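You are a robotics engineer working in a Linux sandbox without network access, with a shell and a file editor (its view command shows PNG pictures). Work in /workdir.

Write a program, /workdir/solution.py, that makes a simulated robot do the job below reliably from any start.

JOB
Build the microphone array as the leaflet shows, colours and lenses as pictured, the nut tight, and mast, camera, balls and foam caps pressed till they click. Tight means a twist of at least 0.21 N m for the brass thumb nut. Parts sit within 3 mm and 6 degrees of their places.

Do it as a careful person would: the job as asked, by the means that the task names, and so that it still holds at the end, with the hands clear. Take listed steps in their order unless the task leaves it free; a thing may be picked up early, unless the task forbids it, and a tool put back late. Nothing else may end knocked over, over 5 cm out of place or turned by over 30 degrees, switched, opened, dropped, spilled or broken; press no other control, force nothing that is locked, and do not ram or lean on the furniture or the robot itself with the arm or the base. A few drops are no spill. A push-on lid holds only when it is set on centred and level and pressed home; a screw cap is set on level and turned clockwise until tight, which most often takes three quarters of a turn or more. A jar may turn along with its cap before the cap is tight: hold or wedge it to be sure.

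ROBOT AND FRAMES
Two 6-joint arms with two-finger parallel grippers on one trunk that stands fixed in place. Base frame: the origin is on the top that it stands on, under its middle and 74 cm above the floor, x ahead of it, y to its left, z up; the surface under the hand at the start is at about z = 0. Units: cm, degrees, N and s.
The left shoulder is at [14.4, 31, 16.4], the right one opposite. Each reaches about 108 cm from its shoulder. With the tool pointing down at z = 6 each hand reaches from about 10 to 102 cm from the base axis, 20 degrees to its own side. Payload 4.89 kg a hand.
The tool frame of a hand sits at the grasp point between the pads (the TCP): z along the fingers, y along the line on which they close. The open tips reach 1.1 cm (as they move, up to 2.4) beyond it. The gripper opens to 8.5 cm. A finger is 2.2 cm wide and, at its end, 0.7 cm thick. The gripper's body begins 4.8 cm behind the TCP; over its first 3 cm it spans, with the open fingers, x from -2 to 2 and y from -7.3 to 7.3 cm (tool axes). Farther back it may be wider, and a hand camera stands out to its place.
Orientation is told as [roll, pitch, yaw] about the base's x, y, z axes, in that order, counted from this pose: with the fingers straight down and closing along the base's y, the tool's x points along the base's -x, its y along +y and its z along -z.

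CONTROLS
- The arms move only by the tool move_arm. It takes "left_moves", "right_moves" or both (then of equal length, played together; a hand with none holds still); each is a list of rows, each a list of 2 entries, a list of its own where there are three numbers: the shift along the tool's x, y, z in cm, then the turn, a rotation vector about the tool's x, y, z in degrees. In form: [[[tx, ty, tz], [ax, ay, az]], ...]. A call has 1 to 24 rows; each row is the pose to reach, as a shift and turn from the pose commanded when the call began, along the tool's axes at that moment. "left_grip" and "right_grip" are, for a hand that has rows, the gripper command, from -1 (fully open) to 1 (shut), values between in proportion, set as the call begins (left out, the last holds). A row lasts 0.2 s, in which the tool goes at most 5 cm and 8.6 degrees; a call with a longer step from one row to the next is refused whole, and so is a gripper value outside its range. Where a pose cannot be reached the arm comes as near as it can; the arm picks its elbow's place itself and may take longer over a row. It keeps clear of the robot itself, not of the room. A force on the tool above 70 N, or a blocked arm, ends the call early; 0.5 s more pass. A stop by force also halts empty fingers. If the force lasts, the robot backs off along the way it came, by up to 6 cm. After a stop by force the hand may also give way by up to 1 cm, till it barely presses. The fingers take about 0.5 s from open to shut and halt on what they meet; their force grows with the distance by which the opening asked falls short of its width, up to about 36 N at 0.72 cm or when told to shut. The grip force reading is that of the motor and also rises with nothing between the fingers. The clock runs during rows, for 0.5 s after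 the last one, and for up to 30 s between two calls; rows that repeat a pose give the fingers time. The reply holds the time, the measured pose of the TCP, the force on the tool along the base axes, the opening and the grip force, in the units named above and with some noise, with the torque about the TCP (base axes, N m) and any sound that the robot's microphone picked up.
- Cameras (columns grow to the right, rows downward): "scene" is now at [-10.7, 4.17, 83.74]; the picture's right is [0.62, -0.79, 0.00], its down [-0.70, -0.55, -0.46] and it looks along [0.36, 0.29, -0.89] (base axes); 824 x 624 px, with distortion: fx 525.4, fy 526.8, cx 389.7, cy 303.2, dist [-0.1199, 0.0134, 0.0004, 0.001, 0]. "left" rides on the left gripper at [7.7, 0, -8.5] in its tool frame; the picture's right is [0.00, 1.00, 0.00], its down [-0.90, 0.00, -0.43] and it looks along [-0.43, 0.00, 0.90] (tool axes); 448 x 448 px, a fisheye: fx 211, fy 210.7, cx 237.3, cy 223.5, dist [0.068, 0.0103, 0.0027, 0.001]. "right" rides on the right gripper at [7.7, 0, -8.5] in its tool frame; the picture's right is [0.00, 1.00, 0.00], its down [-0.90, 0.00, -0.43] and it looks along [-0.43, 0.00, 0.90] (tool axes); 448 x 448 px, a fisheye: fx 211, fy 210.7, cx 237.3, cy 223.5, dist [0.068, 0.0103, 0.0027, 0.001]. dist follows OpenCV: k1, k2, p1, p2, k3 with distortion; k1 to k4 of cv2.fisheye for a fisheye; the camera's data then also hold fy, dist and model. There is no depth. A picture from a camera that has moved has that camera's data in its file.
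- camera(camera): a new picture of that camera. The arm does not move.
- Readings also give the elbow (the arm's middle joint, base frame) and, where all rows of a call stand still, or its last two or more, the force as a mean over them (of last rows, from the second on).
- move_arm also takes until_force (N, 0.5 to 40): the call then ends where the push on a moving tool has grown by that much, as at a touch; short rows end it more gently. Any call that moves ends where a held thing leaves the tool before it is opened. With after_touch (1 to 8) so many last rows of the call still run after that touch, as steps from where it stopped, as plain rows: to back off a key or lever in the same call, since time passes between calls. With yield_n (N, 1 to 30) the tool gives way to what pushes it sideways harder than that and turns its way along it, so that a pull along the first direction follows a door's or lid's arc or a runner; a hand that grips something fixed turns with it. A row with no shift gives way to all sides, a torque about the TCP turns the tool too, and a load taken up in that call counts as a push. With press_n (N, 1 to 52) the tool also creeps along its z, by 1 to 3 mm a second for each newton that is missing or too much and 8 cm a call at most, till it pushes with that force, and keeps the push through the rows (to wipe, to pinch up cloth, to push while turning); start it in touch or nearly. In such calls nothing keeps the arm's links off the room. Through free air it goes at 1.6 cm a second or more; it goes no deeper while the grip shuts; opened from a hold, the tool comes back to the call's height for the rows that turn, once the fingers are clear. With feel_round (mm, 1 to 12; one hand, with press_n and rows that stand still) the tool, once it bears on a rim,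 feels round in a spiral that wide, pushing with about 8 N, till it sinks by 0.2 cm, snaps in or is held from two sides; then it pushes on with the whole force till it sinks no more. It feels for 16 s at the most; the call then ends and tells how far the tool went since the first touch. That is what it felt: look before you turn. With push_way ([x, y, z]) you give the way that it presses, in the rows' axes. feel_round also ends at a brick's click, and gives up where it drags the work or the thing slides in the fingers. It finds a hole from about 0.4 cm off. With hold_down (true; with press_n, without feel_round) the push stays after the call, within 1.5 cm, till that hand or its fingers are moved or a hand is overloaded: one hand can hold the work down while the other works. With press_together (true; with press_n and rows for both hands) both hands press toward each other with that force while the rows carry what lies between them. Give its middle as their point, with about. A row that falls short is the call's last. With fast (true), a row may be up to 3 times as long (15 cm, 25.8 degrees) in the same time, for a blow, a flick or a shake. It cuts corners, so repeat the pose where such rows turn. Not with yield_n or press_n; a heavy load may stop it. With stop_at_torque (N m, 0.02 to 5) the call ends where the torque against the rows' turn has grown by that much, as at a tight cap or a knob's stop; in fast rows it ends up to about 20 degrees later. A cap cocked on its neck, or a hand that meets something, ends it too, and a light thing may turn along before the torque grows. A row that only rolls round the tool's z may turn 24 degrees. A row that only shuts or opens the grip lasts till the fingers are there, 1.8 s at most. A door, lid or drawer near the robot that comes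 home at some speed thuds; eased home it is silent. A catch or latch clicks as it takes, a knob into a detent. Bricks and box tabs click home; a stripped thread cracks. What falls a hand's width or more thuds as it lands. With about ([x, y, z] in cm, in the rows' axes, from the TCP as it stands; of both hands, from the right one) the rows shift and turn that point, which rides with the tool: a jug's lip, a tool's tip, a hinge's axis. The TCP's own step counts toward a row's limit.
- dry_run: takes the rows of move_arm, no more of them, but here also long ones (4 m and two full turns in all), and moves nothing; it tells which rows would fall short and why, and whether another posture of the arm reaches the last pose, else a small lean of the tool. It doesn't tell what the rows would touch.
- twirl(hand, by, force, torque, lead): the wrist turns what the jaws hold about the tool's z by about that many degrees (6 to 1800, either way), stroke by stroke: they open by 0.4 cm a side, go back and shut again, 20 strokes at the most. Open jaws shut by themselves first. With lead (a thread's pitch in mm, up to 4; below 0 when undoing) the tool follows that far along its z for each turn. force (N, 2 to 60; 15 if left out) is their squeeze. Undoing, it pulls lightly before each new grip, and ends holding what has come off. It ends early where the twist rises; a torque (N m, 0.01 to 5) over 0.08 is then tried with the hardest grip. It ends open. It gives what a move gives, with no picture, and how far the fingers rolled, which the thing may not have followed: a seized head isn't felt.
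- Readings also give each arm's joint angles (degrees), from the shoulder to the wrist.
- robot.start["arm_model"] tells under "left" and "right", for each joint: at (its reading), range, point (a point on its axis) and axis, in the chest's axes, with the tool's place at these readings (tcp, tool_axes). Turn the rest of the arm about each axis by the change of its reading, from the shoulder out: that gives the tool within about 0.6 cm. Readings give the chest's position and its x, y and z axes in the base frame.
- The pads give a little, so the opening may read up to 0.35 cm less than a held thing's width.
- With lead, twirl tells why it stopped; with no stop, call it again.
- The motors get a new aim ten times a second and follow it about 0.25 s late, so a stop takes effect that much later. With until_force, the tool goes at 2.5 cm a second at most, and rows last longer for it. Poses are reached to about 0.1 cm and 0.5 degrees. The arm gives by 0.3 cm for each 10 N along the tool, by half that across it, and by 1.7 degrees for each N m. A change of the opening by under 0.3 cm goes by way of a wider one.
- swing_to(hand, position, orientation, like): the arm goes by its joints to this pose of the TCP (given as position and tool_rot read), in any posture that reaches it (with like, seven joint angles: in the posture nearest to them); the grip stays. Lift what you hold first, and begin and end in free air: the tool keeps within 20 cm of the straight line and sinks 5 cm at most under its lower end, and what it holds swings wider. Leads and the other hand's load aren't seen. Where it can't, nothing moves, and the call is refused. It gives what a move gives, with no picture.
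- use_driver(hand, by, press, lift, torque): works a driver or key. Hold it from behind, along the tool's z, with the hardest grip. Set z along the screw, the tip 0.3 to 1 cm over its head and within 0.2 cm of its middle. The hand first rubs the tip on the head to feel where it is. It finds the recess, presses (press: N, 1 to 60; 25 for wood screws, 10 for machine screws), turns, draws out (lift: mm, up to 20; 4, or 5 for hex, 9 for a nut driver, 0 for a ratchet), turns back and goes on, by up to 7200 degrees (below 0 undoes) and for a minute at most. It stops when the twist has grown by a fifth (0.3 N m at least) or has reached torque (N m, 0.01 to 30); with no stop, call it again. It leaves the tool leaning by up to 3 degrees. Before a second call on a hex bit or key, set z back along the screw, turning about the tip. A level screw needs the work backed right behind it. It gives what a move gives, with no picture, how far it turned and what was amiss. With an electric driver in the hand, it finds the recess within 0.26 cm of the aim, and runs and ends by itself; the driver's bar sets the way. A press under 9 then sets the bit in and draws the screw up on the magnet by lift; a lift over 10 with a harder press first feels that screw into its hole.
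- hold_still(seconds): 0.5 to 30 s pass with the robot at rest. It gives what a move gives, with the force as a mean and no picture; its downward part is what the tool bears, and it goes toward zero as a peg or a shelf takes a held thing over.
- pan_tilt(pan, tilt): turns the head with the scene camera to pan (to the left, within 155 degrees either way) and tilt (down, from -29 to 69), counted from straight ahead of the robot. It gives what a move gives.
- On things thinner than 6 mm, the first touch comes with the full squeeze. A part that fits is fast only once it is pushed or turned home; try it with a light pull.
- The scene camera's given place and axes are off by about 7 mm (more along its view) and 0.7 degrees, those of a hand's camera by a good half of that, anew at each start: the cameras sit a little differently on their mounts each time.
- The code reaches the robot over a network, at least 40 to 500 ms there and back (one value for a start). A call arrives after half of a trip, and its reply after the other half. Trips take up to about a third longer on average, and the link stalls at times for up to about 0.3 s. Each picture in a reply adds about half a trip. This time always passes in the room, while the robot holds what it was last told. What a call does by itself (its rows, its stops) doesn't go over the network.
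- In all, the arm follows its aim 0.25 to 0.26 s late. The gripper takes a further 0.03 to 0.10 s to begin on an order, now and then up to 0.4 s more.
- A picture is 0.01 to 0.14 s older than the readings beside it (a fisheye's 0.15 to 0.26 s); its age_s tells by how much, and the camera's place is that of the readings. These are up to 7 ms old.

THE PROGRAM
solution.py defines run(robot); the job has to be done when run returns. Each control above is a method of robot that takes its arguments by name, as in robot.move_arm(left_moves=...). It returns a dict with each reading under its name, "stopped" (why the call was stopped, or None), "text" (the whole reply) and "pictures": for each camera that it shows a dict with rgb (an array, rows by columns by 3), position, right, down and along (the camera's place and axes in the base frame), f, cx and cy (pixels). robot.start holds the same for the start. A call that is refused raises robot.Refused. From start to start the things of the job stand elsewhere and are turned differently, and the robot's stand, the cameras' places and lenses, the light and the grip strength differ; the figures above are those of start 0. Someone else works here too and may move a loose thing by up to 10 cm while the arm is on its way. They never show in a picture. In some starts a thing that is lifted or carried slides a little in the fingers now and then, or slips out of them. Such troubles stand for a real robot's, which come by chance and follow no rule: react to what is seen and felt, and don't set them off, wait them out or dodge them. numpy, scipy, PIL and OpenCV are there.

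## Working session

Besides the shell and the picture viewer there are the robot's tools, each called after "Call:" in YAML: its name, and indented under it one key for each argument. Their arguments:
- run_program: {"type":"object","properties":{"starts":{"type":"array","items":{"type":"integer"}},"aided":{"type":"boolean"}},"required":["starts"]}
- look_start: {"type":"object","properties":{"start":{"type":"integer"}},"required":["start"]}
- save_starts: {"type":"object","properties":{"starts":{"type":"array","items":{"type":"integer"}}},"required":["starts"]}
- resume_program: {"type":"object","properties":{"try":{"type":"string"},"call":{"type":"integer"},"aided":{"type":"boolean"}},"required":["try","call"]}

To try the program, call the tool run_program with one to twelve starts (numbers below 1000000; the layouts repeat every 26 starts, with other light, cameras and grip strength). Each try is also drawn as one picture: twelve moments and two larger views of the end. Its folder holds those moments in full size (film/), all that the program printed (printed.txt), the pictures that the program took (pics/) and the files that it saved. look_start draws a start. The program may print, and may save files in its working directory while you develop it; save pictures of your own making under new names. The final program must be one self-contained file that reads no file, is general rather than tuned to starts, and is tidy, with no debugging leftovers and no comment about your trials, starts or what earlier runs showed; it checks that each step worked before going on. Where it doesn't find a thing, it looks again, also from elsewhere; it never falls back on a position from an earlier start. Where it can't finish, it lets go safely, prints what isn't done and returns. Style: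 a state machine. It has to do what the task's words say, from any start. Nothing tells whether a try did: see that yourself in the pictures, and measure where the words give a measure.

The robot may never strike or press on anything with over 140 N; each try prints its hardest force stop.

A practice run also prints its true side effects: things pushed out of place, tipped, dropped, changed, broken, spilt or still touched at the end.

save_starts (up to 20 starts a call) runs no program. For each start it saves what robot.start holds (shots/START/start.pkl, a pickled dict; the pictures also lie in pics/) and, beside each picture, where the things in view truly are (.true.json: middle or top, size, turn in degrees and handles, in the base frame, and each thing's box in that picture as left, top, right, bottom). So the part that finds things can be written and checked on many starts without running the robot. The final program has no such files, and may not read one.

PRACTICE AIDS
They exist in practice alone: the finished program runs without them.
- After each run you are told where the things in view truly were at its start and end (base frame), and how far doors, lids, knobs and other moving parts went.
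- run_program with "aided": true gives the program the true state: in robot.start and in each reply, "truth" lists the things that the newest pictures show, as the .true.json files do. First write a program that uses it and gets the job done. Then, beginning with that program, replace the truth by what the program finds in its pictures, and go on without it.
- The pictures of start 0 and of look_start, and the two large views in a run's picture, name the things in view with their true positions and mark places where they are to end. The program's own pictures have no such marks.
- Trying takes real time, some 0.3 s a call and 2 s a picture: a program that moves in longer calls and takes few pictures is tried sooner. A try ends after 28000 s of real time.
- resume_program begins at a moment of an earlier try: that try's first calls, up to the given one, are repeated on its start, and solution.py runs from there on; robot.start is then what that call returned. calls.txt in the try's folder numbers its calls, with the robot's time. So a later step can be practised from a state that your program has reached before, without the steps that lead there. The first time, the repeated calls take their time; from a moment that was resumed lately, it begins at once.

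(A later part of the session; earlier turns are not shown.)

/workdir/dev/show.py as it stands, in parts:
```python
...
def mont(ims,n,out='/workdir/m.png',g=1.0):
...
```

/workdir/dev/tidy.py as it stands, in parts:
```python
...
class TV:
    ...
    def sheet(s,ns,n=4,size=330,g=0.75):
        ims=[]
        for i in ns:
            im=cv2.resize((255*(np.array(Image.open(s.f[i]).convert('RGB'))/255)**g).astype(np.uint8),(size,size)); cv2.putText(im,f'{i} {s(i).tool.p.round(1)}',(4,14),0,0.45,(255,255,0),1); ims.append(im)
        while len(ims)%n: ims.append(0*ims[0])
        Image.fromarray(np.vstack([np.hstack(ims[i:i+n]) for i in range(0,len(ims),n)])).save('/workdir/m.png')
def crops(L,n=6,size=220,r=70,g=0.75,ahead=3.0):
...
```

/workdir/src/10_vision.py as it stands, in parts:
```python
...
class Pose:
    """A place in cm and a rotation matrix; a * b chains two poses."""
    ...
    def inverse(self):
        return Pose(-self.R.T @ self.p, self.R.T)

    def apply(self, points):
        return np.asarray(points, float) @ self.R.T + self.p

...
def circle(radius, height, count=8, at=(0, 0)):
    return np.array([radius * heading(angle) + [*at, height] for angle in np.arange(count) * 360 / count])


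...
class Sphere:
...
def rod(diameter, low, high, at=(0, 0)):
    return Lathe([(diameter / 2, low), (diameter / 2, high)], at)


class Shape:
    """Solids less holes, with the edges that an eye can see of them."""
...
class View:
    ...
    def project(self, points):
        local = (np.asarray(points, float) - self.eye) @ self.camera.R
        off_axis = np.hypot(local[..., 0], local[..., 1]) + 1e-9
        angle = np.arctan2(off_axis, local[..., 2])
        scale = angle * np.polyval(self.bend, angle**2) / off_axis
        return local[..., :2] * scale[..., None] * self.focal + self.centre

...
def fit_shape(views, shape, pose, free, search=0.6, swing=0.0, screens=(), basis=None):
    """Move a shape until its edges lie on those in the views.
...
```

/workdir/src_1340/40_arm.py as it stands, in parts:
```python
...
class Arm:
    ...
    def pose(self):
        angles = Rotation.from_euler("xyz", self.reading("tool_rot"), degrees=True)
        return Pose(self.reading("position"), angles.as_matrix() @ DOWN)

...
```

View /workdir/m.png

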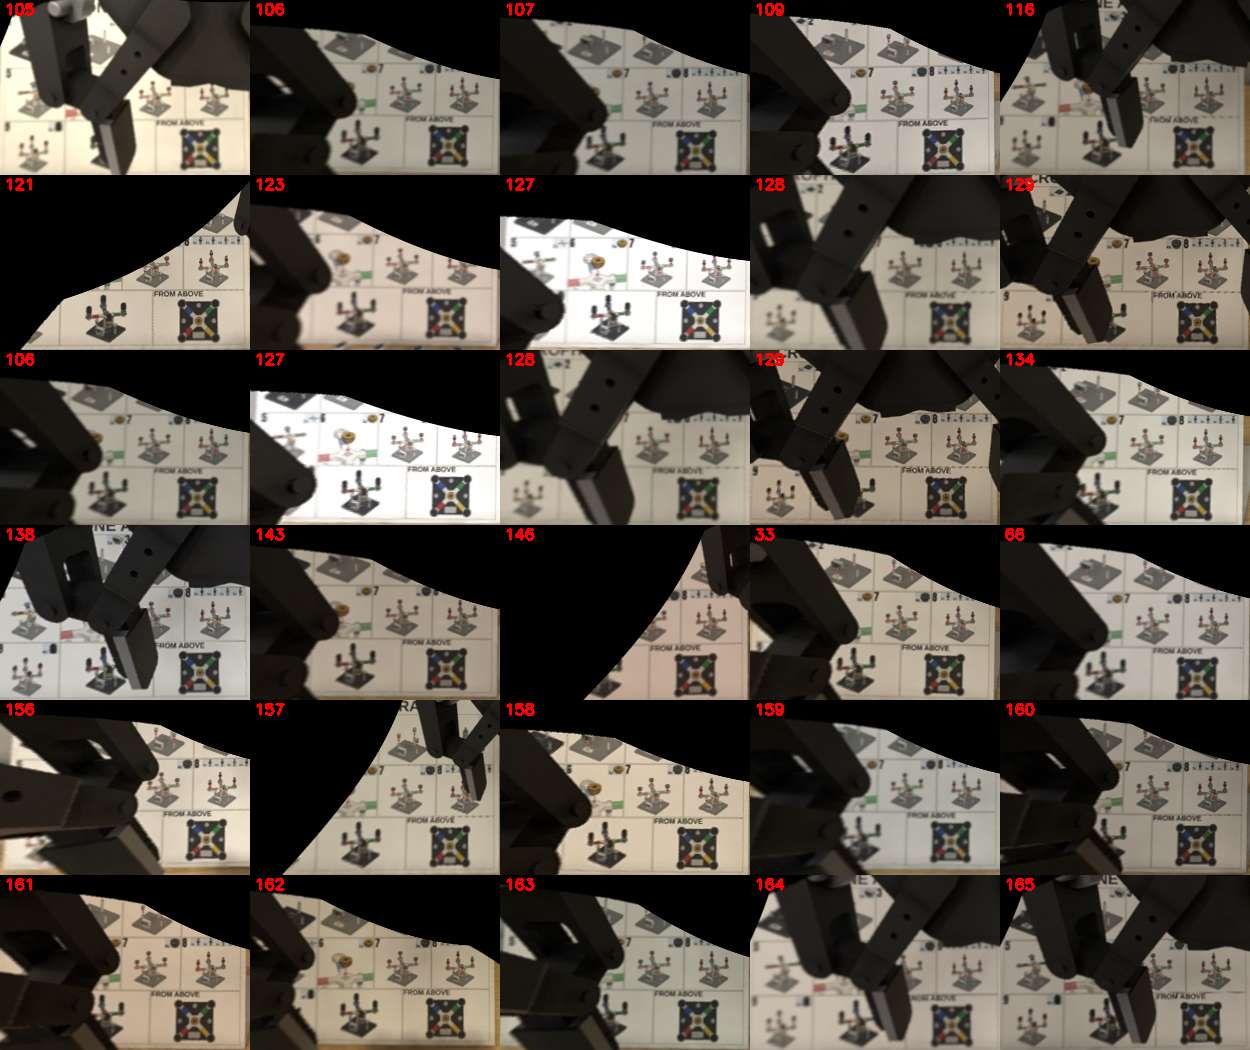

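Call:
run_program:
  starts: [166,167,168,169,170,171,172,173,174,175]
  aided: false

```text
start 166: the program ran to its end; ended at 1119 s after 663 calls; force stops 0; side effects: none; picture: runs/042_start166/film.png
truly, at the start (base frame, cm): array base middle [21.8, 40.0, 3.4], turned -82.0 degrees; white cross middle [28.8, 60.2, 0.4], turned 3.0 degrees; rubber mount middle [30.0, 27.4, 0.9], turned -63.0 degrees; red pencil microphone middle [37.3, 16.9, 3.7], turned -89.0 degrees; rubber mount middle [26.3, 19.7, 0.9], turned -76.0 degrees; yellow pencil microphone middle [37.2, 27.3, 3.7], turned -89.0 degrees; rubber mount middle [25.2, 14.1, 0.9], turned -74.0 degrees; green pencil microphone middle [37.3, 11.7, 3.7], turned -89.0 degrees; rubber mount middle [30.6, 14.1, 0.9], turned -121.0 degrees; blue pencil microphone middle [37.2, 22.1, 3.7], turned -89.0 degrees; square mast middle [13.2, 67.5, 5.3], turned -54.0 degrees; brass thumb nut middle [14.7, 72.6, 0.8], turned -68.0 degrees; stereo camera middle [26.2, 78.9, 1.7], turned -68.0 degrees; round foam cap middle [24.1, 26.0, 1.9], turned -88.0 degrees; round foam cap middle [11.2, 20.7, 1.9], turned -66.0 degrees; round foam cap middle [20.0, 20.2, 1.9], turned -108.0 degrees
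truly, at the end (base frame, cm): array base middle [52.1, 0.5, 3.4], turned -91.0 degrees; white cross middle [52.1, 0.6, 10.1], turned -90.0 degrees; rubber mount middle [45.4, 7.2, 10.6], turned -91.0 degrees; red pencil microphone middle [45.4, 7.2, 11.8], turned -90.0 degrees; rubber mount middle [58.8, 7.1, 10.6], turned 0.0 degrees; yellow pencil microphone middle [45.4, -6.0, 11.8], turned 91.0 degrees; rubber mount middle [58.6, -6.1, 10.6], turned 137.0 degrees; green pencil microphone middle [58.7, -6.1, 11.8], turned -89.0 degrees; rubber mount middle [45.4, -6.0, 10.6], turned -137.0 degrees; blue pencil microphone middle [58.8, 7.1, 11.8], turned 1.0 degrees; square mast middle [52.1, 0.5, 6.5], turned 180.0 degrees; brass thumb nut middle [52.1, 0.5, 11.3], turned 137.0 degrees; stereo camera middle [46.6, 0.6, 3.4], turned -91.0 degrees; round foam cap middle [58.7, -6.1, 14.8], turned 76.0 degrees; round foam cap middle [45.4, -6.0, 14.8], turned -22.0 degrees; round foam cap middle [58.8, 7.1, 14.8], turned -140.0 degrees

start 167: the program ran to its end; ended at 1512 s after 716 calls; force stops 0; side effects: none; picture: runs/042_start167/film.png
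truly, at the start (base frame, cm): array base middle [22.5, 37.8, 3.4], turned -90.0 degrees; white cross middle [13.5, 58.2, 0.4], turned 6.0 degrees; rubber mount middle [33.7, 34.4, 0.9], turned -73.0 degrees; red pencil microphone middle [33.1, 16.1, 3.7], turned -89.0 degrees; rubber mount middle [23.8, 20.5, 0.9], turned -82.0 degrees; yellow pencil microphone middle [32.9, 26.5, 3.7], turned -89.0 degrees; rubber mount middle [12.7, 12.6, 0.9], turned -89.0 degrees; green pencil microphone middle [33.1, 10.9, 3.7], turned -89.0 degrees; rubber mount middle [26.9, 7.0, 0.9], turned -117.0 degrees; blue pencil microphone middle [33.0, 21.3, 3.7], turned -89.0 degrees; square mast middle [18.4, 74.8, 5.3], turned -98.0 degrees; brass thumb nut middle [35.4, 66.2, 0.8], turned -107.0 degrees; stereo camera middle [26.8, 70.3, 1.7], turned -62.0 degrees; round foam cap middle [23.5, 26.2, 1.9], turned -59.0 degrees; round foam cap middle [17.5, 24.3, 1.9], turned -82.0 degrees; round foam cap middle [13.9, 18.1, 1.9], turned -61.0 degrees
truly, at the end (base frame, cm): array base middle [47.0, -4.0, 3.4], turned -90.0 degrees; white cross middle [47.0, -4.1, 10.1], turned -90.0 degrees; rubber mount middle [40.4, 2.6, 10.6], turned -61.0 degrees; red pencil microphone middle [40.4, 2.6, 11.8], turned -90.0 degrees; rubber mount middle [53.5, -10.7, 10.6], turned 119.0 degrees; yellow pencil microphone middle [40.3, -10.5, 11.8], turned 89.0 degrees; rubber mount middle [53.6, 2.6, 10.6], turned -88.0 degrees; green pencil microphone middle [53.6, -10.7, 11.8], turned -89.0 degrees; rubber mount middle [40.3, -10.6, 10.6], turned -132.0 degrees; blue pencil microphone middle [53.6, 2.6, 11.8], turned -120.0 degrees; square mast middle [47.0, -4.0, 6.5], turned 180.0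 degrees; brass thumb nut middle [47.0, -4.0, 11.3], turned 81.0 degrees; stereo camera middle [41.5, -4.0, 3.4], turned -90.0 degrees; round foam cap middle [53.6, 2.6, 14.8], turned -45.0 degrees; round foam cap middle [53.6, -10.7, 14.8], turned -127.0 degrees; round foam cap middle [40.3, -10.5, 14.8], turned 102.0 degrees
push_home: the ball stopped -0.15 cm over its seat

start 168: the program ran to its end; ended at 1195 s after 770 calls; force stops 0; side effects: none; picture: runs/042_start168/film.png
truly, at the start (base frame, cm): array base middle [22.4, 40.3, 3.4], turned -106.0 degrees; white cross middle [26.8, 60.3, 0.4], turned 1.0 degrees; rubber mount middle [24.0, 25.7, 0.9], turned -74.0 degrees; red pencil microphone middle [31.7, 15.4, 3.7], turned -88.0 degrees; rubber mount middle [25.5, 20.3, 0.9], turned -90.0 degrees; yellow pencil microphone middle [31.2, 25.8, 3.7], turned -88.0 degrees; rubber mount middle [25.0, 13.4, 0.9], turned -99.0 degrees; green pencil microphone middle [31.9, 10.2, 3.7], turned -88.0 degrees; rubber mount middle [25.3, 8.3, 0.9], turned -89.0 degrees; blue pencil microphone middle [31.4, 20.6, 3.7], turned -88.0 degrees; square mast middle [9.2, 72.5, 5.3], turned -66.0 degrees; brass thumb nut middle [13.1, 60.4, 0.8], turned -53.0 degrees; stereo camera middle [22.2, 78.1, 1.7], turned -53.0 degrees; round foam cap middle [14.0, 27.5, 1.9], turned -94.0 degrees; round foam cap middle [8.2, 26.6, 1.9], turned -72.0 degrees; round foam cap middle [12.4, 11.6, 1.9], turned -112.0 degrees
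truly, at the end (base frame, cm): array base middle [47.1, -4.8, 3.4], turned -90.0 degrees; white cross middle [47.1, -4.8, 10.1], turned -91.0 degrees; rubber mount middle [40.6, 1.8, 10.6], turned -75.0 degrees; red pencil microphone middle [40.6, 1.8, 11.8], turned -89.0 degrees; rubber mount middle [40.5, -11.3, 10.6], turned -95.0 degrees; yellow pencil microphone middle [40.5, -11.3, 11.8], turned 102.0 degrees; rubber mount middle [53.8, 1.7, 10.6], turned -61.0 degrees; green pencil microphone middle [53.6, -11.4, 11.8], turned -89.0 degrees; rubber mount middle [53.6, -11.5, 10.6], turned 165.0 degrees; blue pencil microphone middle [53.8, 1.8, 11.8], turned -119.0 degrees; square mast middle [47.1, -4.8, 6.5], turned 179.0 degrees; brass thumb nut middle [47.1, -4.8, 11.3], turned 12.0 degrees; stereo camera middle [41.6, -4.8, 3.4], turned -91.0 degrees; round foam cap middle [53.6, -11.4, 14.8], turned 55.0 degrees; round foam cap middle [53.8, 1.8, 14.8], turned -119.0 degrees; round foam cap middle [40.5, -11.3, 14.8], turned -62.0 degrees
push_home: the yellow microphone stopped 1.88 cm over its seat

start 169: the program ran to its end; ended at 1391 s after 688 calls; force stops 0; side effects: none; picture: runs/042_start169/film.png
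truly, at the start (base frame, cm): array base middle [21.8, 40.0, 3.4], turned -65.0 degrees; white cross middle [25.6, 60.0, 0.4], turned 1.0 degrees; rubber mount middle [24.5, 26.3, 0.9], turned -83.0 degrees; red pencil microphone middle [32.8, 13.0, 3.7], turned -80.0 degrees; rubber mount middle [24.2, 19.6, 0.9], turned -98.0 degrees; yellow pencil microphone middle [31.0, 23.2, 3.7], turned -80.0 degrees; rubber mount middle [23.9, 13.3, 0.9], turned -82.0 degrees; green pencil microphone middle [33.7, 7.9, 3.7], turned -80.0 degrees; rubber mount middle [25.3, 7.2, 0.9], turned -84.0 degrees; blue pencil microphone middle [31.9, 18.1, 3.7], turned -80.0 degrees; square mast middle [8.6, 70.2, 5.3], turned -88.0 degrees; brass thumb nut middle [23.1, 74.2, 0.8], turned -77.0 degrees; stereo camera middle [32.3, 79.4, 1.7], turned -113.0 degrees; round foam cap middle [15.1, 25.5, 1.9], turned -102.0 degrees; round foam cap middle [16.9, 19.8, 1.9], turned -87.0 degrees; round foam cap middle [9.6, 17.0, 1.9], turned -99.0 degrees
truly, at the end (base frame, cm): array base middle [52.7, -1.2, 3.4], turned -90.0 degrees; white cross middle [52.7, -1.2, 10.1], turned -90.0 degrees; rubber mount middle [59.2, -7.9, 10.6], turned -90.0 degrees; red pencil microphone middle [46.1, 5.4, 11.8], turned -98.0 degrees; rubber mount middle [59.3, 5.3, 10.6], turned -59.0 degrees; yellow pencil microphone middle [46.1, -7.8, 11.8], turned -20.0 degrees; rubber mount middle [46.1, 5.4, 10.6], turned -60.0 degrees; green pencil microphone middle [59.1, -7.8, 11.8], turned 176.0 degrees; rubber mount middle [46.1, -7.8, 10.6], turned 4.0 degrees; blue pencil microphone middle [59.3, 5.4, 11.8], turned -116.0 degrees; square mast middle [52.7, -1.2, 6.5], turned 90.0 degrees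; brass thumb nut middle [52.7, -1.2, 11.3], turned 145.0 degrees; stereo camera middle [47.2, -1.2, 3.4], turned -91.0 degrees; round foam cap middle [46.1, 5.4, 14.8], turned -133.0 degrees; round foam cap middle [46.1, -7.8, 14.8], turned -42.0 degrees; round foam cap middle [59.3, 5.4, 14.8], turned -145.0 degrees

start 170: the program ran to its end; ended at 1368 s after 773 calls; force stops 0; side effects: none; picture: runs/042_start170/film.png
truly, at the start (base frame, cm): array base middle [27.9, 40.0, 3.4], turned -66.0 degrees; white cross middle [19.7, 60.0, 0.4], turned -1.0 degrees; rubber mount middle [23.9, 25.6, 0.9], turned -95.0 degrees; red pencil microphone middle [33.3, 13.7, 3.7], turned -84.0 degrees; rubber mount middle [24.3, 18.9, 0.9], turned -96.0 degrees; yellow pencil microphone middle [32.3, 24.0, 3.7], turned -84.0 degrees; rubber mount middle [25.9, 14.0, 0.9], turned -80.0 degrees; green pencil microphone middle [33.8, 8.5, 3.7], turned -84.0 degrees; rubber mount middle [25.7, 7.6, 0.9], turned -94.0 degrees; blue pencil microphone middle [32.8, 18.8, 3.7], turned -84.0 degrees; square mast middle [16.7, 72.8, 5.3], turned -75.0 degrees; brass thumb nut middle [27.7, 77.2, 0.8], turned -98.0 degrees; stereo camera middle [35.0, 67.4, 1.7], turned -120.0 degrees; round foam cap middle [10.2, 30.7, 1.9], turned -82.0 degrees; round foam cap middle [16.0, 21.5, 1.9], turned -101.0 degrees; round foam cap middle [14.5, 14.9, 1.9], turned -66.0 degrees
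truly, at the end (base frame, cm): array base middle [49.1, -4.0, 3.4], turned -90.0 degrees; white cross middle [49.1, -4.0, 10.1], turned -90.0 degrees; rubber mount middle [42.5, 2.6, 10.6], turned -80.0 degrees; red pencil microphone middle [42.4, 2.6, 11.8], turned -83.0 degrees; rubber mount middle [55.7, -10.6, 10.6], turned -82.0 degrees; yellow pencil microphone middle [42.4, -10.5, 11.8], turned 99.0 degrees; rubber mount middle [55.7, 2.6, 10.6], turned -30.0 degrees; green pencil microphone middle [55.7, -10.6, 11.8], turned -61.0 degrees; rubber mount middle [42.5, -10.5, 10.6], turned 0.0 degrees; blue pencil microphone middle [55.6, 2.5, 11.8], turned -9.0 degrees; square mast middle [49.1, -4.0, 6.5], turned 180.0 degrees; brass thumb nut middle [49.1, -4.0, 11.3], turned 138.0 degrees; stereo camera middle [43.6, -4.0, 3.4], turned -90.0 degrees; round foam cap middle [55.6, 2.5, 14.8], turned -123.0 degrees; round foam cap middle [55.7, -10.6, 14.8], turned -144.0 degrees; round foam cap middle [42.4, -10.5, 14.8], turned 84.0 degrees
sight: the ball is not where it was
push_home: the green microphone stopped 1.33 cm over its seat
approach: there is no way to take the cap
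take: the right arm stopped short: out of reach

start 171: the program ran to its end; ended at 1334 s after 679 calls; force stops 0; side effects: none; picture: runs/042_start171/film.png
truly, at the start (base frame, cm): array base middle [28.2, 42.1, 3.4], turned -87.0 degrees; white cross middle [25.6, 62.0, 0.4], turned -1.0 degrees; rubber mount middle [25.8, 29.0, 0.9], turned -68.0 degrees; red pencil microphone middle [35.4, 18.9, 3.7], turned -98.0 degrees; rubber mount middle [26.7, 21.9, 0.9], turned -98.0 degrees; yellow pencil microphone middle [36.8, 29.2, 3.7], turned -98.0 degrees; rubber mount middle [12.1, 12.3, 0.9], turned -79.0 degrees; green pencil microphone middle [34.8, 13.7, 3.7], turned -98.0 degrees; rubber mount middle [26.7, 13.0, 0.9], turned -92.0 degrees; blue pencil microphone middle [36.1, 24.0, 3.7], turned -98.0 degrees; square mast middle [13.3, 71.4, 5.3], turned -98.0 degrees; brass thumb nut middle [37.1, 65.3, 0.8], turned -89.0 degrees; stereo camera middle [37.1, 71.7, 1.7], turned -82.0 degrees; round foam cap middle [14.2, 32.8, 1.9], turned -74.0 degrees; round foam cap middle [18.5, 23.5, 1.9], turned -79.0 degrees; round foam cap middle [17.1, 14.7, 1.9], turned -90.0 degrees
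truly, at the end (base frame, cm): array base middle [46.6, -8.8, 3.4], turned -90.0 degrees; white cross middle [46.6, -8.8, 10.1], turned -91.0 degrees; rubber mount middle [40.1, -2.1, 10.6], turned -56.0 degrees; red pencil microphone middle [40.1, -2.1, 11.8], turned -83.0 degrees; rubber mount middle [39.9, -15.2, 10.6], turned -23.0 degrees; yellow pencil microphone middle [40.0, -15.2, 11.8], turned 81.0 degrees; rubber mount middle [53.3, -2.3, 10.6], turned -52.0 degrees; green pencil microphone middle [53.2, -15.5, 11.8], turned -99.0 degrees; rubber mount middle [53.2, -15.5, 10.6], turned -91.0 degrees; blue pencil microphone middle [53.3, -2.3, 11.8], turned -129.0 degrees; square mast middle [46.6, -8.8, 6.5], turned 89.0 degrees; brass thumb nut middle [46.6, -8.8, 11.3], turned 164.0 degrees; stereo camera middle [41.1, -8.8, 3.4], turned -91.0 degrees; round foam cap middle [53.3, -2.3, 14.8], turned -120.0 degrees; round foam cap middle [40.0, -15.2, 14.8], turned 71.0 degrees; round foam cap middle [40.1, -2.1, 14.8], turned -106.0 degrees
approach: there is no way to take the cap

start 172: the program ran to its end; ended at 1320 s after 716 calls; force stops 0; side effects: none; picture: runs/042_start172/film.png
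truly, at the start (base frame, cm): array base middle [25.7, 42.0, 3.4], turned -96.0 degrees; white cross middle [26.7, 60.1, 0.4], turned 0.0 degrees; rubber mount middle [24.8, 28.0, 0.9], turned -91.0 degrees; red pencil microphone middle [32.5, 17.5, 3.7], turned -85.0 degrees; rubber mount middle [13.6, 21.1, 0.9], turned -51.0 degrees; yellow pencil microphone middle [31.7, 27.8, 3.7], turned -85.0 degrees; rubber mount middle [26.0, 22.9, 0.9], turned -88.0 degrees; green pencil microphone middle [33.0, 12.3, 3.7], turned -85.0 degrees; rubber mount middle [24.9, 6.4, 0.9], turned -71.0 degrees; blue pencil microphone middle [32.1, 22.7, 3.7], turned -85.0 degrees; square mast middle [11.8, 73.0, 5.3], turned -95.0 degrees; brass thumb nut middle [37.9, 73.8, 0.8], turned -98.0 degrees; stereo camera middle [29.3, 73.2, 1.7], turned -63.0 degrees; round foam cap middle [20.1, 26.1, 1.9], turned -96.0 degrees; round foam cap middle [8.4, 31.9, 1.9], turned -75.0 degrees; round foam cap middle [21.7, 13.6, 1.9], turned -117.0 degrees
truly, at the end (base frame, cm): array base middle [56.6, -2.2, 3.4], turned -90.0 degrees; white cross middle [56.5, -2.2, 10.1], turned -90.0 degrees; rubber mount middle [63.2, -8.8, 10.6], turned -150.0 degrees; red pencil microphone middle [49.9, 4.4, 11.8], turned -84.0 degrees; rubber mount middle [49.9, -8.9, 10.6], turned 22.0 degrees; yellow pencil microphone middle [49.9, -8.9, 11.8], turned 95.0 degrees; rubber mount middle [63.1, 4.4, 10.6], turned -47.0 degrees; green pencil microphone middle [63.2, -8.8, 11.8], turned -85.0 degrees; rubber mount middle [49.9, 4.4, 10.6], turned -39.0 degrees; blue pencil microphone middle [63.1, 4.3, 11.8], turned -115.0 degrees; square mast middle [56.6, -2.2, 6.5], turned -180.0 degrees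; brass thumb nut middle [56.6, -2.2, 11.3], turned 154.0 degrees; stereo camera middle [51.1, -2.3, 3.4], turned -90.0 degrees; round foam cap middle [49.9, -8.9, 14.8], turned 54.0 degrees; round foam cap middle [63.1, 4.3, 14.8], turned -120.0 degrees; round foam cap middle [49.9, 4.4, 14.8], turned -117.0 degrees
take: the right arm stopped short: out of reach

start 173: the program ran to its end; ended at 776 s after 505 calls; force stops 0; side effects: none; picture: runs/042_start173/film.png
truly, at the start (base frame, cm): array base middle [23.1, 42.0, 3.4], turned -85.0 degrees; white cross middle [26.0, 60.0, 0.4], turned 0.0 degrees; rubber mount middle [25.1, 30.5, 0.9], turned -104.0 degrees; red pencil microphone middle [35.4, 21.5, 3.7], turned -89.0 degrees; rubber mount middle [14.1, 23.7, 0.9], turned -76.0 degrees; yellow pencil microphone middle [35.3, 31.9, 3.7], turned -89.0 degrees; rubber mount middle [29.1, 17.8, 0.9], turned -85.0 degrees; green pencil microphone middle [35.5, 16.3, 3.7], turned -89.0 degrees; rubber mount middle [13.8, 15.1, 0.9], turned -126.0 degrees; blue pencil microphone middle [35.3, 26.7, 3.7], turned -89.0 degrees; square mast middle [15.2, 66.5, 5.3], turned -90.0 degrees; brass thumb nut middle [14.8, 72.6, 0.8], turned -61.0 degrees; stereo camera middle [34.6, 73.3, 1.7], turned -117.0 degrees; round foam cap middle [22.9, 24.8, 1.9], turned -90.0 degrees; round foam cap middle [11.0, 31.5, 1.9], turned -125.0 degrees; round foam cap middle [25.4, 12.1, 1.9], turned -85.0 degrees
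truly, at the end (base frame, cm): array base middle [56.2, -3.3, 3.4], turned -91.0 degrees; white cross middle [26.0, 60.0, 0.4], turned 0.0 degrees; rubber mount middle [25.1, 30.5, 0.9], turned -104.0 degrees; red pencil microphone middle [35.4, 21.5, 3.7], turned -89.0 degrees; rubber mount middle [14.1, 23.7, 0.9], turned -76.0 degrees; yellow pencil microphone middle [35.3, 31.9, 3.7], turned -89.0 degrees; rubber mount middle [29.1, 17.8, 0.9], turned -85.0 degrees; green pencil microphone middle [35.5, 16.3, 3.7], turned -89.0 degrees; rubber mount middle [13.8, 15.1, 0.9], turned -126.0 degrees; blue pencil microphone middle [35.3, 26.7, 3.7], turned -89.0 degrees; square mast middle [15.2, 66.5, 5.3], turned -90.0 degrees; brass thumb nut middle [14.8, 72.6, 0.8], turned -61.0 degrees; stereo camera middle [50.7, -3.3, 3.4], turned -91.0 degrees; round foam cap middle [22.9, 24.8, 1.9], turned -90.0 degrees; round foam cap middle [11.0, 31.5, 1.9], turned -125.0 degrees; round foam cap middle [25.4, 12.1, 1.9], turned -85.0 degrees
carry: the right arm stopped short: stopped in row 1 (right hand): the held thing left the tool; the commanded pose is now the measured one
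sight: the ball is not where it was
take: the fingers did not get hold of the ball
approach: there is no way to take the ball
lift: the left arm stopped short: stopped in row 5 (left hand): the held thing left the tool; the commanded pose is now the measured one
search: no ball can be found or reached
Not done: fitting the ball, fitting the mast, fitting the cross, fitting the nut, fitting the mount, fitting the mount, fitting the mount, fitting the mount, fitting the red microphone, fitting the yellow microphone, fitting the green microphone, fitting the blue microphone, fitting the cap, fitting the cap, fitting the cap, fitting the cap

start 174: the program ran to its end; ended at 1414 s after 671 calls; force stops 0; side effects: none; picture: runs/042_start174/film.png
truly, at the start (base frame, cm): array base middle [29.8, 40.6, 3.4], turned -79.0 degrees; white cross middle [22.5, 60.6, 0.4], turned 9.0 degrees; rubber mount middle [26.8, 28.5, 0.9], turned -81.0 degrees; red pencil microphone middle [33.0, 16.9, 3.7], turned -87.0 degrees; rubber mount middle [25.7, 19.1, 0.9], turned -82.0 degrees; yellow pencil microphone middle [32.5, 27.3, 3.7], turned -87.0 degrees; rubber mount middle [27.1, 13.8, 0.9], turned -100.0 degrees; green pencil microphone middle [33.3, 11.7, 3.7], turned -87.0 degrees; rubber mount middle [38.7, 19.3, 0.9], turned -84.0 degrees; blue pencil microphone middle [32.8, 22.1, 3.7], turned -87.0 degrees; square mast middle [5.5, 68.0, 5.3], turned -93.0 degrees; brass thumb nut middle [38.6, 71.8, 0.8], turned -125.0 degrees; stereo camera middle [30.3, 75.9, 1.7], turned -78.0 degrees; round foam cap middle [15.9, 36.0, 1.9], turned -119.0 degrees; round foam cap middle [18.0, 19.6, 1.9], turned -101.0 degrees; round foam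 cap middle [8.4, 14.4, 1.9], turned -121.0 degrees
truly, at the end (base frame, cm): array base middle [47.5, -5.3, 3.4], turned -90.0 degrees; white cross middle [47.5, -5.3, 10.1], turned -90.0 degrees; rubber mount middle [40.8, 1.3, 10.6], turned -121.0 degrees; red pencil microphone middle [40.8, 1.3, 11.8], turned -87.0 degrees; rubber mount middle [54.0, -12.0, 10.6], turned 89.0 degrees; yellow pencil microphone middle [40.8, -11.8, 11.8], turned 93.0 degrees; rubber mount middle [54.0, 1.2, 10.6], turned -60.0 degrees; green pencil microphone middle [54.0, -12.0, 11.8], turned -84.0 degrees; rubber mount middle [40.8, -11.8, 10.6], turned -90.0 degrees; blue pencil microphone middle [54.0, 1.2, 11.8], turned -117.0 degrees; square mast middle [47.5, -5.3, 6.5], turned 90.0 degrees; brass thumb nut middle [47.5, -5.3, 11.3], turned 116.0 degrees; stereo camera middle [42.0, -5.3, 3.4], turned -90.0 degrees; round foam cap middle [54.0, 1.2, 14.8], turned -165.0 degrees; round foam cap middle [40.8, -11.8, 14.8], turned -58.0 degrees; round foam cap middle [54.0, -12.0, 14.8], turned 30.0 degrees
take: the fingers did not get hold of the base

start 175: the program ran to its end; ended at 1368 s after 788 calls; force stops 0; side effects: none; picture: runs/042_start175/film.png
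truly, at the start (base frame, cm): array base middle [24.4, 39.6, 3.4], turned -109.0 degrees; white cross middle [29.5, 60.6, 0.4], turned -6.0 degrees; rubber mount middle [32.4, 24.4, 0.9], turned -90.0 degrees; red pencil microphone middle [40.9, 28.2, 3.7], turned -92.0 degrees; rubber mount middle [24.8, 22.2, 0.9], turned -76.0 degrees; yellow pencil microphone middle [41.4, 38.6, 3.7], turned -92.0 degrees; rubber mount middle [35.2, 15.6, 0.9], turned -61.0 degrees; green pencil microphone middle [40.7, 23.0, 3.7], turned -92.0 degrees; rubber mount middle [37.6, 8.3, 0.9], turned -62.0 degrees; blue pencil microphone middle [41.2, 33.4, 3.7], turned -92.0 degrees; square mast middle [11.9, 68.0, 5.3], turned -96.0 degrees; brass thumb nut middle [17.0, 60.8, 0.8], turned -79.0 degrees; stereo camera middle [35.8, 76.0, 1.7], turned -81.0 degrees; round foam cap middle [17.5, 25.9, 1.9], turned -86.0 degrees; round foam cap middle [10.1, 22.0, 1.9], turned -127.0 degrees; round foam cap middle [13.4, 13.2, 1.9], turned -68.0 degrees
truly, at the end (base frame, cm): array base middle [48.8, -4.2, 3.4], turned -90.0 degrees; white cross middle [48.7, -4.2, 10.1], turned -91.0 degrees; rubber mount middle [42.0, -10.8, 10.6], turned -75.0 degrees; red pencil microphone middle [42.2, 2.5, 11.8], turned -93.0 degrees; rubber mount middle [42.2, 2.5, 10.6], turned -60.0 degrees; yellow pencil microphone middle [42.0, -10.8, 11.8], turned 86.0 degrees; rubber mount middle [55.3, -10.9, 10.6], turned 71.0 degrees; green pencil microphone middle [55.3, -10.9, 11.8], turned -94.0 degrees; rubber mount middle [55.4, 2.3, 10.6], turned 12.0 degrees; blue pencil microphone middle [55.4, 2.4, 11.8], turned -123.0 degrees; square mast middle [48.8, -4.2, 6.5], turned 89.0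 degrees; brass thumb nut middle [48.8, -4.2, 11.3], turned 141.0 degrees; stereo camera middle [43.3, -4.2, 3.4], turned -90.0 degrees; round foam cap middle [55.4, 2.4, 14.8], turned -118.0 degrees; round foam cap middle [55.3, -10.9, 14.8], turned 22.0 degrees; round foam cap middle [42.0, -10.8, 14.8], turned -25.0 degrees
carry: the left arm stopped short: stopped in row 13 (left hand): the held thing left the tool; the commanded pose is now the measured one
```

```bash
cd /workdir && cat > /tmp/a.py <<'E'
from dev.tidy import *
t=TV('042_start173')
for n in t.n[24:]:
    v=t(n); print(n,t.side[n][0],v.tool.p.round(1),round(v.tool.yaw),round(180-v.tool.tilt),end=' | ')
E
OMP_NUM_THREADS=1 PYTHONPATH=$PYTHONPATH:/workdir python3 /tmp/a.py
```

```text
139 r [30.8 34.  22.1] 0 0 | 143 r [27.8 38.  21.9] -80 0 | 150 r [25.4 42.3 10.3] 95 0 | 156 r [25.4 42.4  2.6] 96 0 | 175 r [58.5 -3.2  9.2] 90 0 | 184 l [34.5 73.2  7.9] 152 0 | 190 l [34.7 73.1  3.2] 153 0 | 201 l [50.5 -3.3 10.8] 180 0 | 210 l [50.8 -3.3  9.2] 179 0 | 221 r [28.6 -0.7  7.6] 105 0 | 227 r [28.6 -0.6  2.7] 105 1 | 232 r [55.8  2.8 10.3] 89 0 | 242 r [56.1  2.8 10.4] 89 1 | 247 r [43.   6.5  7.2] 105 0 | 254 r [42.7  6.5  2.6] 105 0 | 260 r [56.  -9.2  9.9] -45 1 | 271 r [56.  -9.3 11.6] -46 0 | 278 r [6.6 5.2 7.6] -150 10 | 284 r [6.2 4.9 2.7] -150 10 | 293 r [10.7 12.1 20.1] -121 0 | 301 r [4.6 7.1 7.2] -135 20 | 307 r [47.8  6.  21.8] 100 1 | 311 r [33.8 -0.1 22. ] 100 0 | 315 r [22.   4.  21.8] 130 0 | 320 r [31.7 18.  22. ] 100 0 | 324 r [22.1 20.2 22.1] -160 0 | 329 r [19.8 26.1 21.9] -100 0 | 335 r [30.8 34.  22.1] 100 0 | 342 l [31.8 61.8 22. ] 120 0 | 346 l [31.9 78.9 21.7] 100 0 | 352 l [28.  74.  21.7] -55 0 | 357 l [21.8 76.  21.8] -170 0 | 361 l [11.9 78.1 22. ] 160 0 | 365 l [20. 76. 22.]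 60 0 | 374 r [3.8 7.3 7.5] -120 20 | 389 r [ 2.6 13.8 20. ] -86 0 | 406 l [5.8 5.9 6.7] -135 20 | 412 l [5.1 5.5 2.6] -132 20 | 419 l [10.1 13.  19.8] -123 0 | 425 l [31.8 62.  22.1] 120 1 | 429 l [32.  78.9 21.9] 100 1 | 434 l [27.9 73.9 21.8] -54 0 | 439 l [21.9 76.  21.7] -170 0 | 444 l [12.1 77.9 22. ] 160 0 | 448 l [19.9 75.9 21.8] 60 0 | 454 r [47.7  6.4 21.6] 100 0 | 458 r [33.9 -0.3 22.3] 100 1 | 462 r [22.   3.8 21.7] 130 0 | 466 r [31.7 18.  21.9] 100 0 | 470 r [21.9 20.2 22. ] -160 0 | 476 r [19.9 26.  21.8] -100 0 | 481 r [31.  33.9 22.1] 100 0 | 486 r [ 6.8 14.2 20. ] -53 0 | 492 r [12.   1.3 19.9] 142 0 | 497 r [47.8  6.1 22. ] -110 1 | 501 r [33.9  0.2 22.1] -110 0 | 505 r [21.9  4.  22. ] -80 0 | 509 r [31.8 17.8 21.7] -110 0 | 513 r [21.9 20.2 22. ] -10 0 | 517 r [19.9 26.  22. ] 50 0 | 523 r [31.  34.1 22.1] -155 0 | 531 l [32.1 62.1 21.9] -90 0 | 535 l [31.9 79.  21.9] -65 0 | 539 l [28.1 74.  21.8] 50 0 | 543 l [21.9 76.1 22. ] -20 0 | 548 l [11.9 77.8 21.7] -50 0 | 553 l [20.  75.9 21.9] -150 0 | 
```

View /workdir/runs/042_start173/film.png

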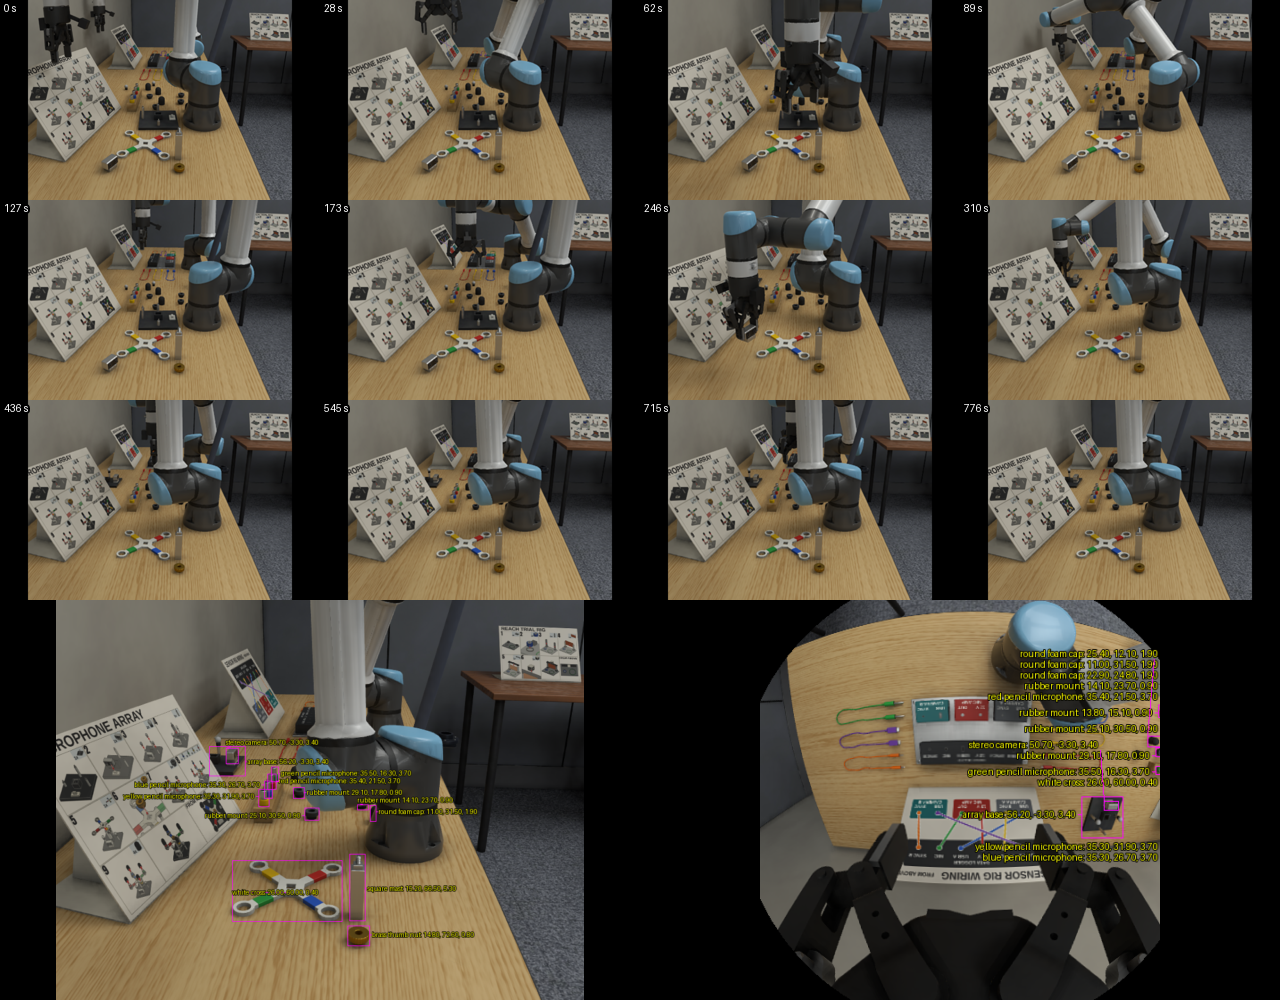

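```bash
cd /workdir && cat > /tmp/a.py <<'E'
from dev.tidy import *
t=TV('042_start173')
t.sheet([278,284,293,301,374,389,406,412,419,486,492,505],4,340)
E
OMP_NUM_THREADS=1 PYTHONPATH=$PYTHONPATH:/workdir python3 /tmp/a.py
```

```text
(no output)
```

View /workdir/m.png

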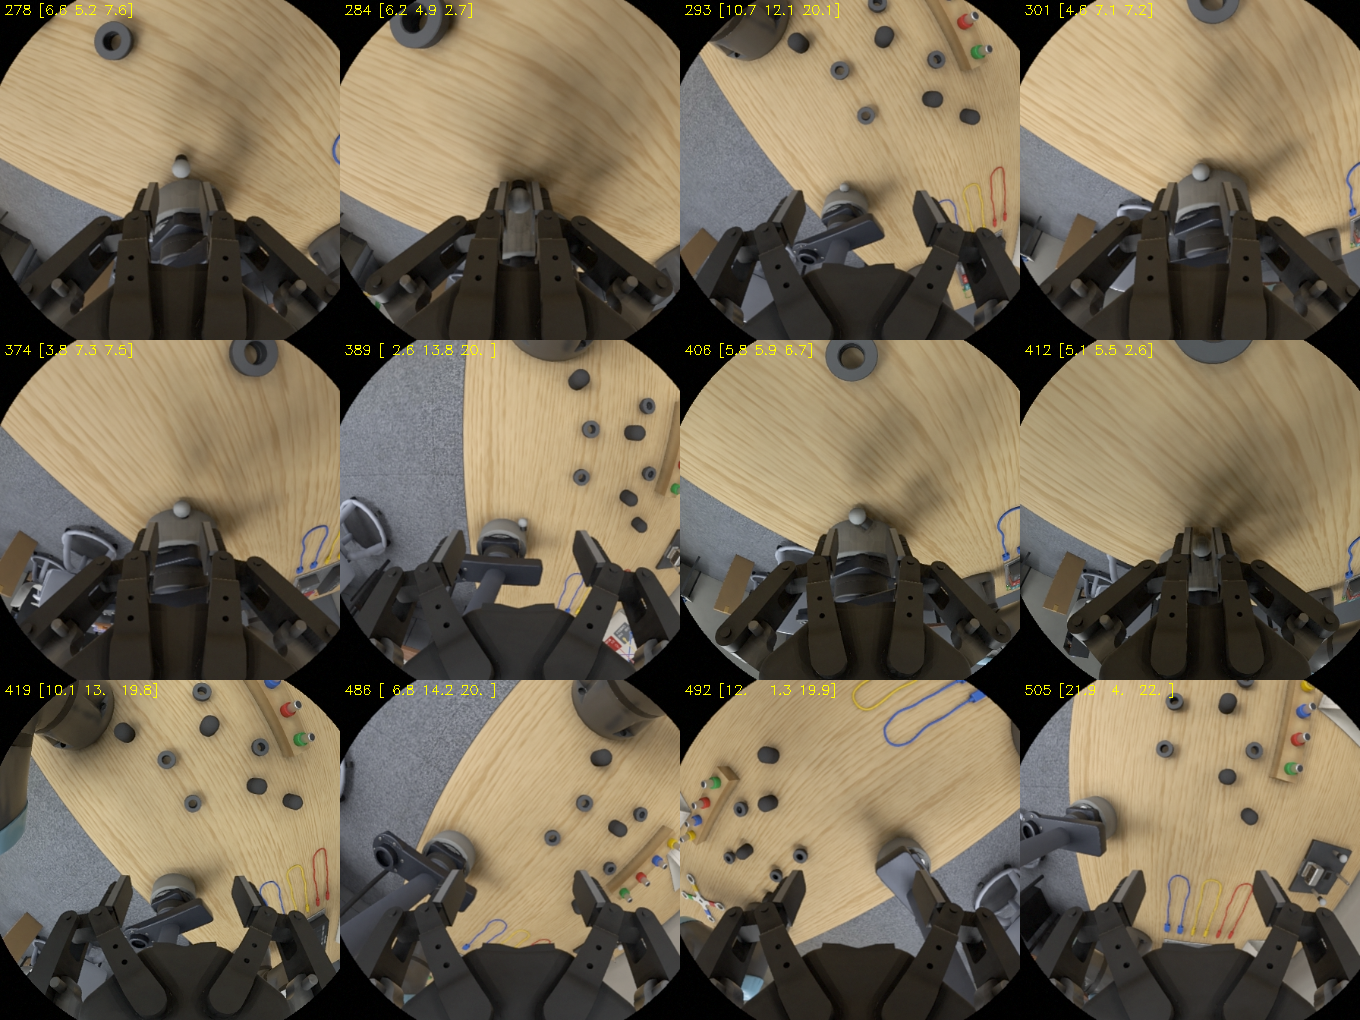

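```bash
cd /workdir && cat > /tmp/a.py <<'E'
from dev.tidy import *
t=TV('042_start173')
crops([('042_start173',[278,284,301,374,406,412])],3,400,45,ahead=3.0)
S=Shape([Sphere(0.95,0)],spacing=0.1)
vs=[t(n,3.3) for n in (293,301,374,389,406)]
for v in vs[1:]:
    best=max((fit_shape([v],S,Pose([x,y,0.95]),(0,1),0.6) for x in (3,4,5) for y in (3.5,4.5,5.5)),key=lambda f:f.support)
    print(v.n,best.pose.p.round(2),best.support)
for n in (284,412):
    v=t(n,1.8); 
    best=max((fit_shape([v],S,v.tool*Pose([x,0,z]),(0,2),0.4,basis=v.tool.R) for x in (-1,0,1) for z in (0.5,1.2,2)),key=lambda f:f.support)
    print(n,v.tool.inverse().apply(best.pose.p).round(2),best.pose.p.round(2),best.support)
E
OMP_NUM_THREADS=1 PYTHONPATH=$PYTHONPATH:/workdir python3 /tmp/a.py; sed -n 262,275p runs/042_start173/calls.txt
```

```text
301 [2.8  5.   0.95] 0.95
374 [2.79 5.02 0.95] 0.8666666666666667
389 [3.87 4.95 0.95] 0.7333333333333333
406 [4.06 4.81 0.95] 0.9833333333333333
284 [-0.03  0.    1.04] [5.98 4.8  1.69] 0.9333333333333333
412 [-1.06 -0.    2.19] [3.9  4.18 0.91] 0.8484848484848485
262 396.3 s hold_still
263 396.5 s camera
264 397.8 s hold_still
265 399.8 s move_arm
266 400.0 s dry_run
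267 404.8 s move_arm
268 406.1 s hold_still
269 406.2 s camera
270 406.4 s dry_run
271 408.0 s move_arm
272 409.2 s hold_still
273 409.4 s camera
274 409.6 s dry_run
275 411.4 s move_arm
```

View /workdir/m.png

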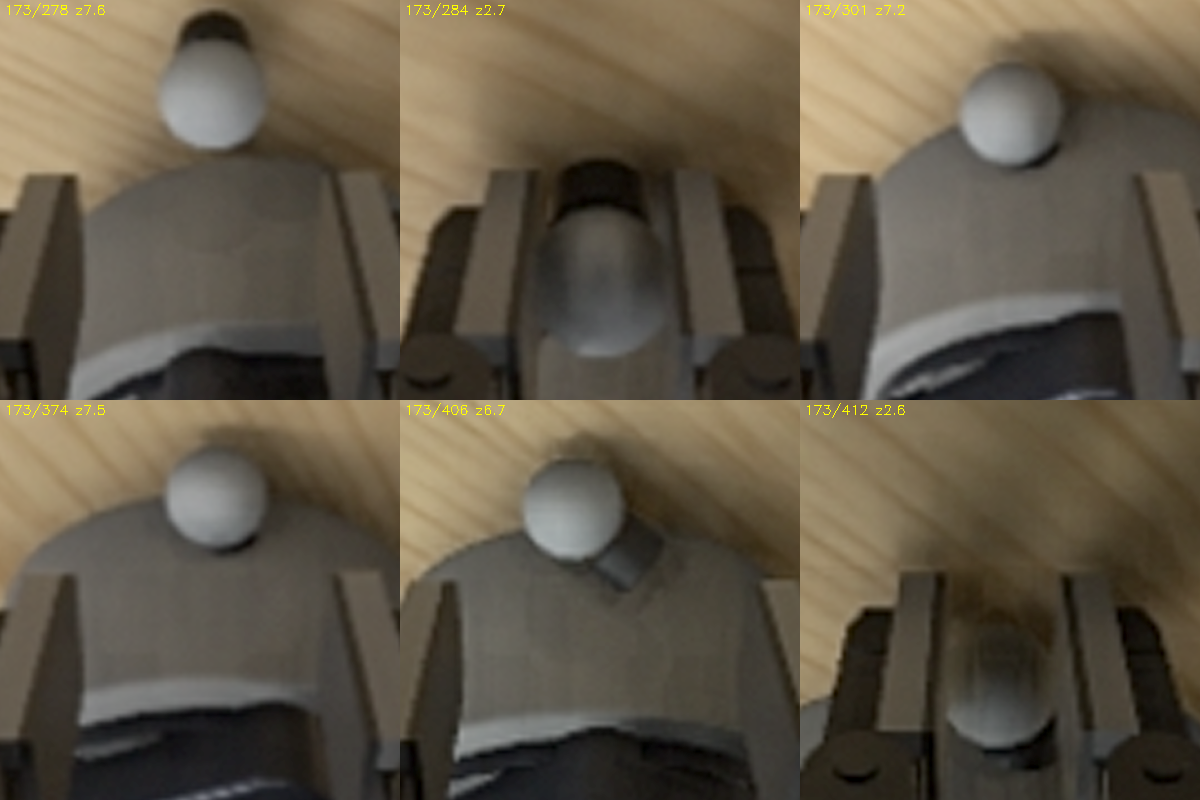

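```bash
cd /workdir && cat > /tmp/a.py <<'E'
from dev.tidy import *
t=TV('042_start173')
vs=[t(n,o) for n,o in ((278,3.3),(301,4.0),(374,4.0),(406,4.0),(419,8.5),(486,8.5),(505,8.5),(389,8.5))]
for r in np.arange(3.5,5.3,0.15):
    f=fit_shape(vs,Shape([rod(2*r,0,0.02)]),Pose(),(0,1),0.3); print(round(r,2),f.pose.p.round(2),round(f.support,2))
ims=[]
for v in vs:
    c=v.project(np.array([0,0,2.])); k=2.6; size=320
    im=cv2.warpAffine(v.picture['rgb'],np.array([[k,0,size/2-k*c[0]],[0,k,size/2-k*c[1]]]),(size,size),flags=cv2.INTER_CUBIC)
    im=(255*(im/255)**0.7).astype(np.uint8)
    for r,z,col in ((4,0,(255,0,0)),(5,0,(0,255,0)),(4,3,(0,0,255))):
        for p in v.project(circle(r,z,60)): cv2.circle(im,tuple(((p-c)*k+size/2).round().astype(int).tolist()),1,col,-1)
    ims.append(im)
mont(ims,4)
E
OMP_NUM_THREADS=1 PYTHONPATH=$PYTHONPATH:/workdir python3 /tmp/a.py; cat dev/sim7.py | head -50
```

```text
3.5 [ 0.12 -0.22  0.  ] 0.14
3.65 [0.34 0.54 0.  ] 0.32
3.8 [0.34 0.28 0.  ] 0.29
3.95 [-0.28  0.33  0.  ] 0.33
4.1 [ 0.37 -0.28  0.  ] 0.22
4.25 [0.22 0.81 0.  ] 0.52
4.4 [-0.36  0.55  0.  ] 0.58
4.55 [0.11 0.47 0.  ] 0.5
4.7 [-0.23  0.27  0.  ] 0.78
4.85 [0.1  0.18 0.  ] 0.64
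5.0 [0.49 0.05 0.  ] 0.71
5.15 [-0.31 -0.2   0.  ] 0.67
from dev.sim import *
U.STEPS=U.STEPS[:8]
import multiprocessing as mp
mp.Pool(2).map(job,[int(a) for a in sys.argv[1:]] or range(26),1)
```

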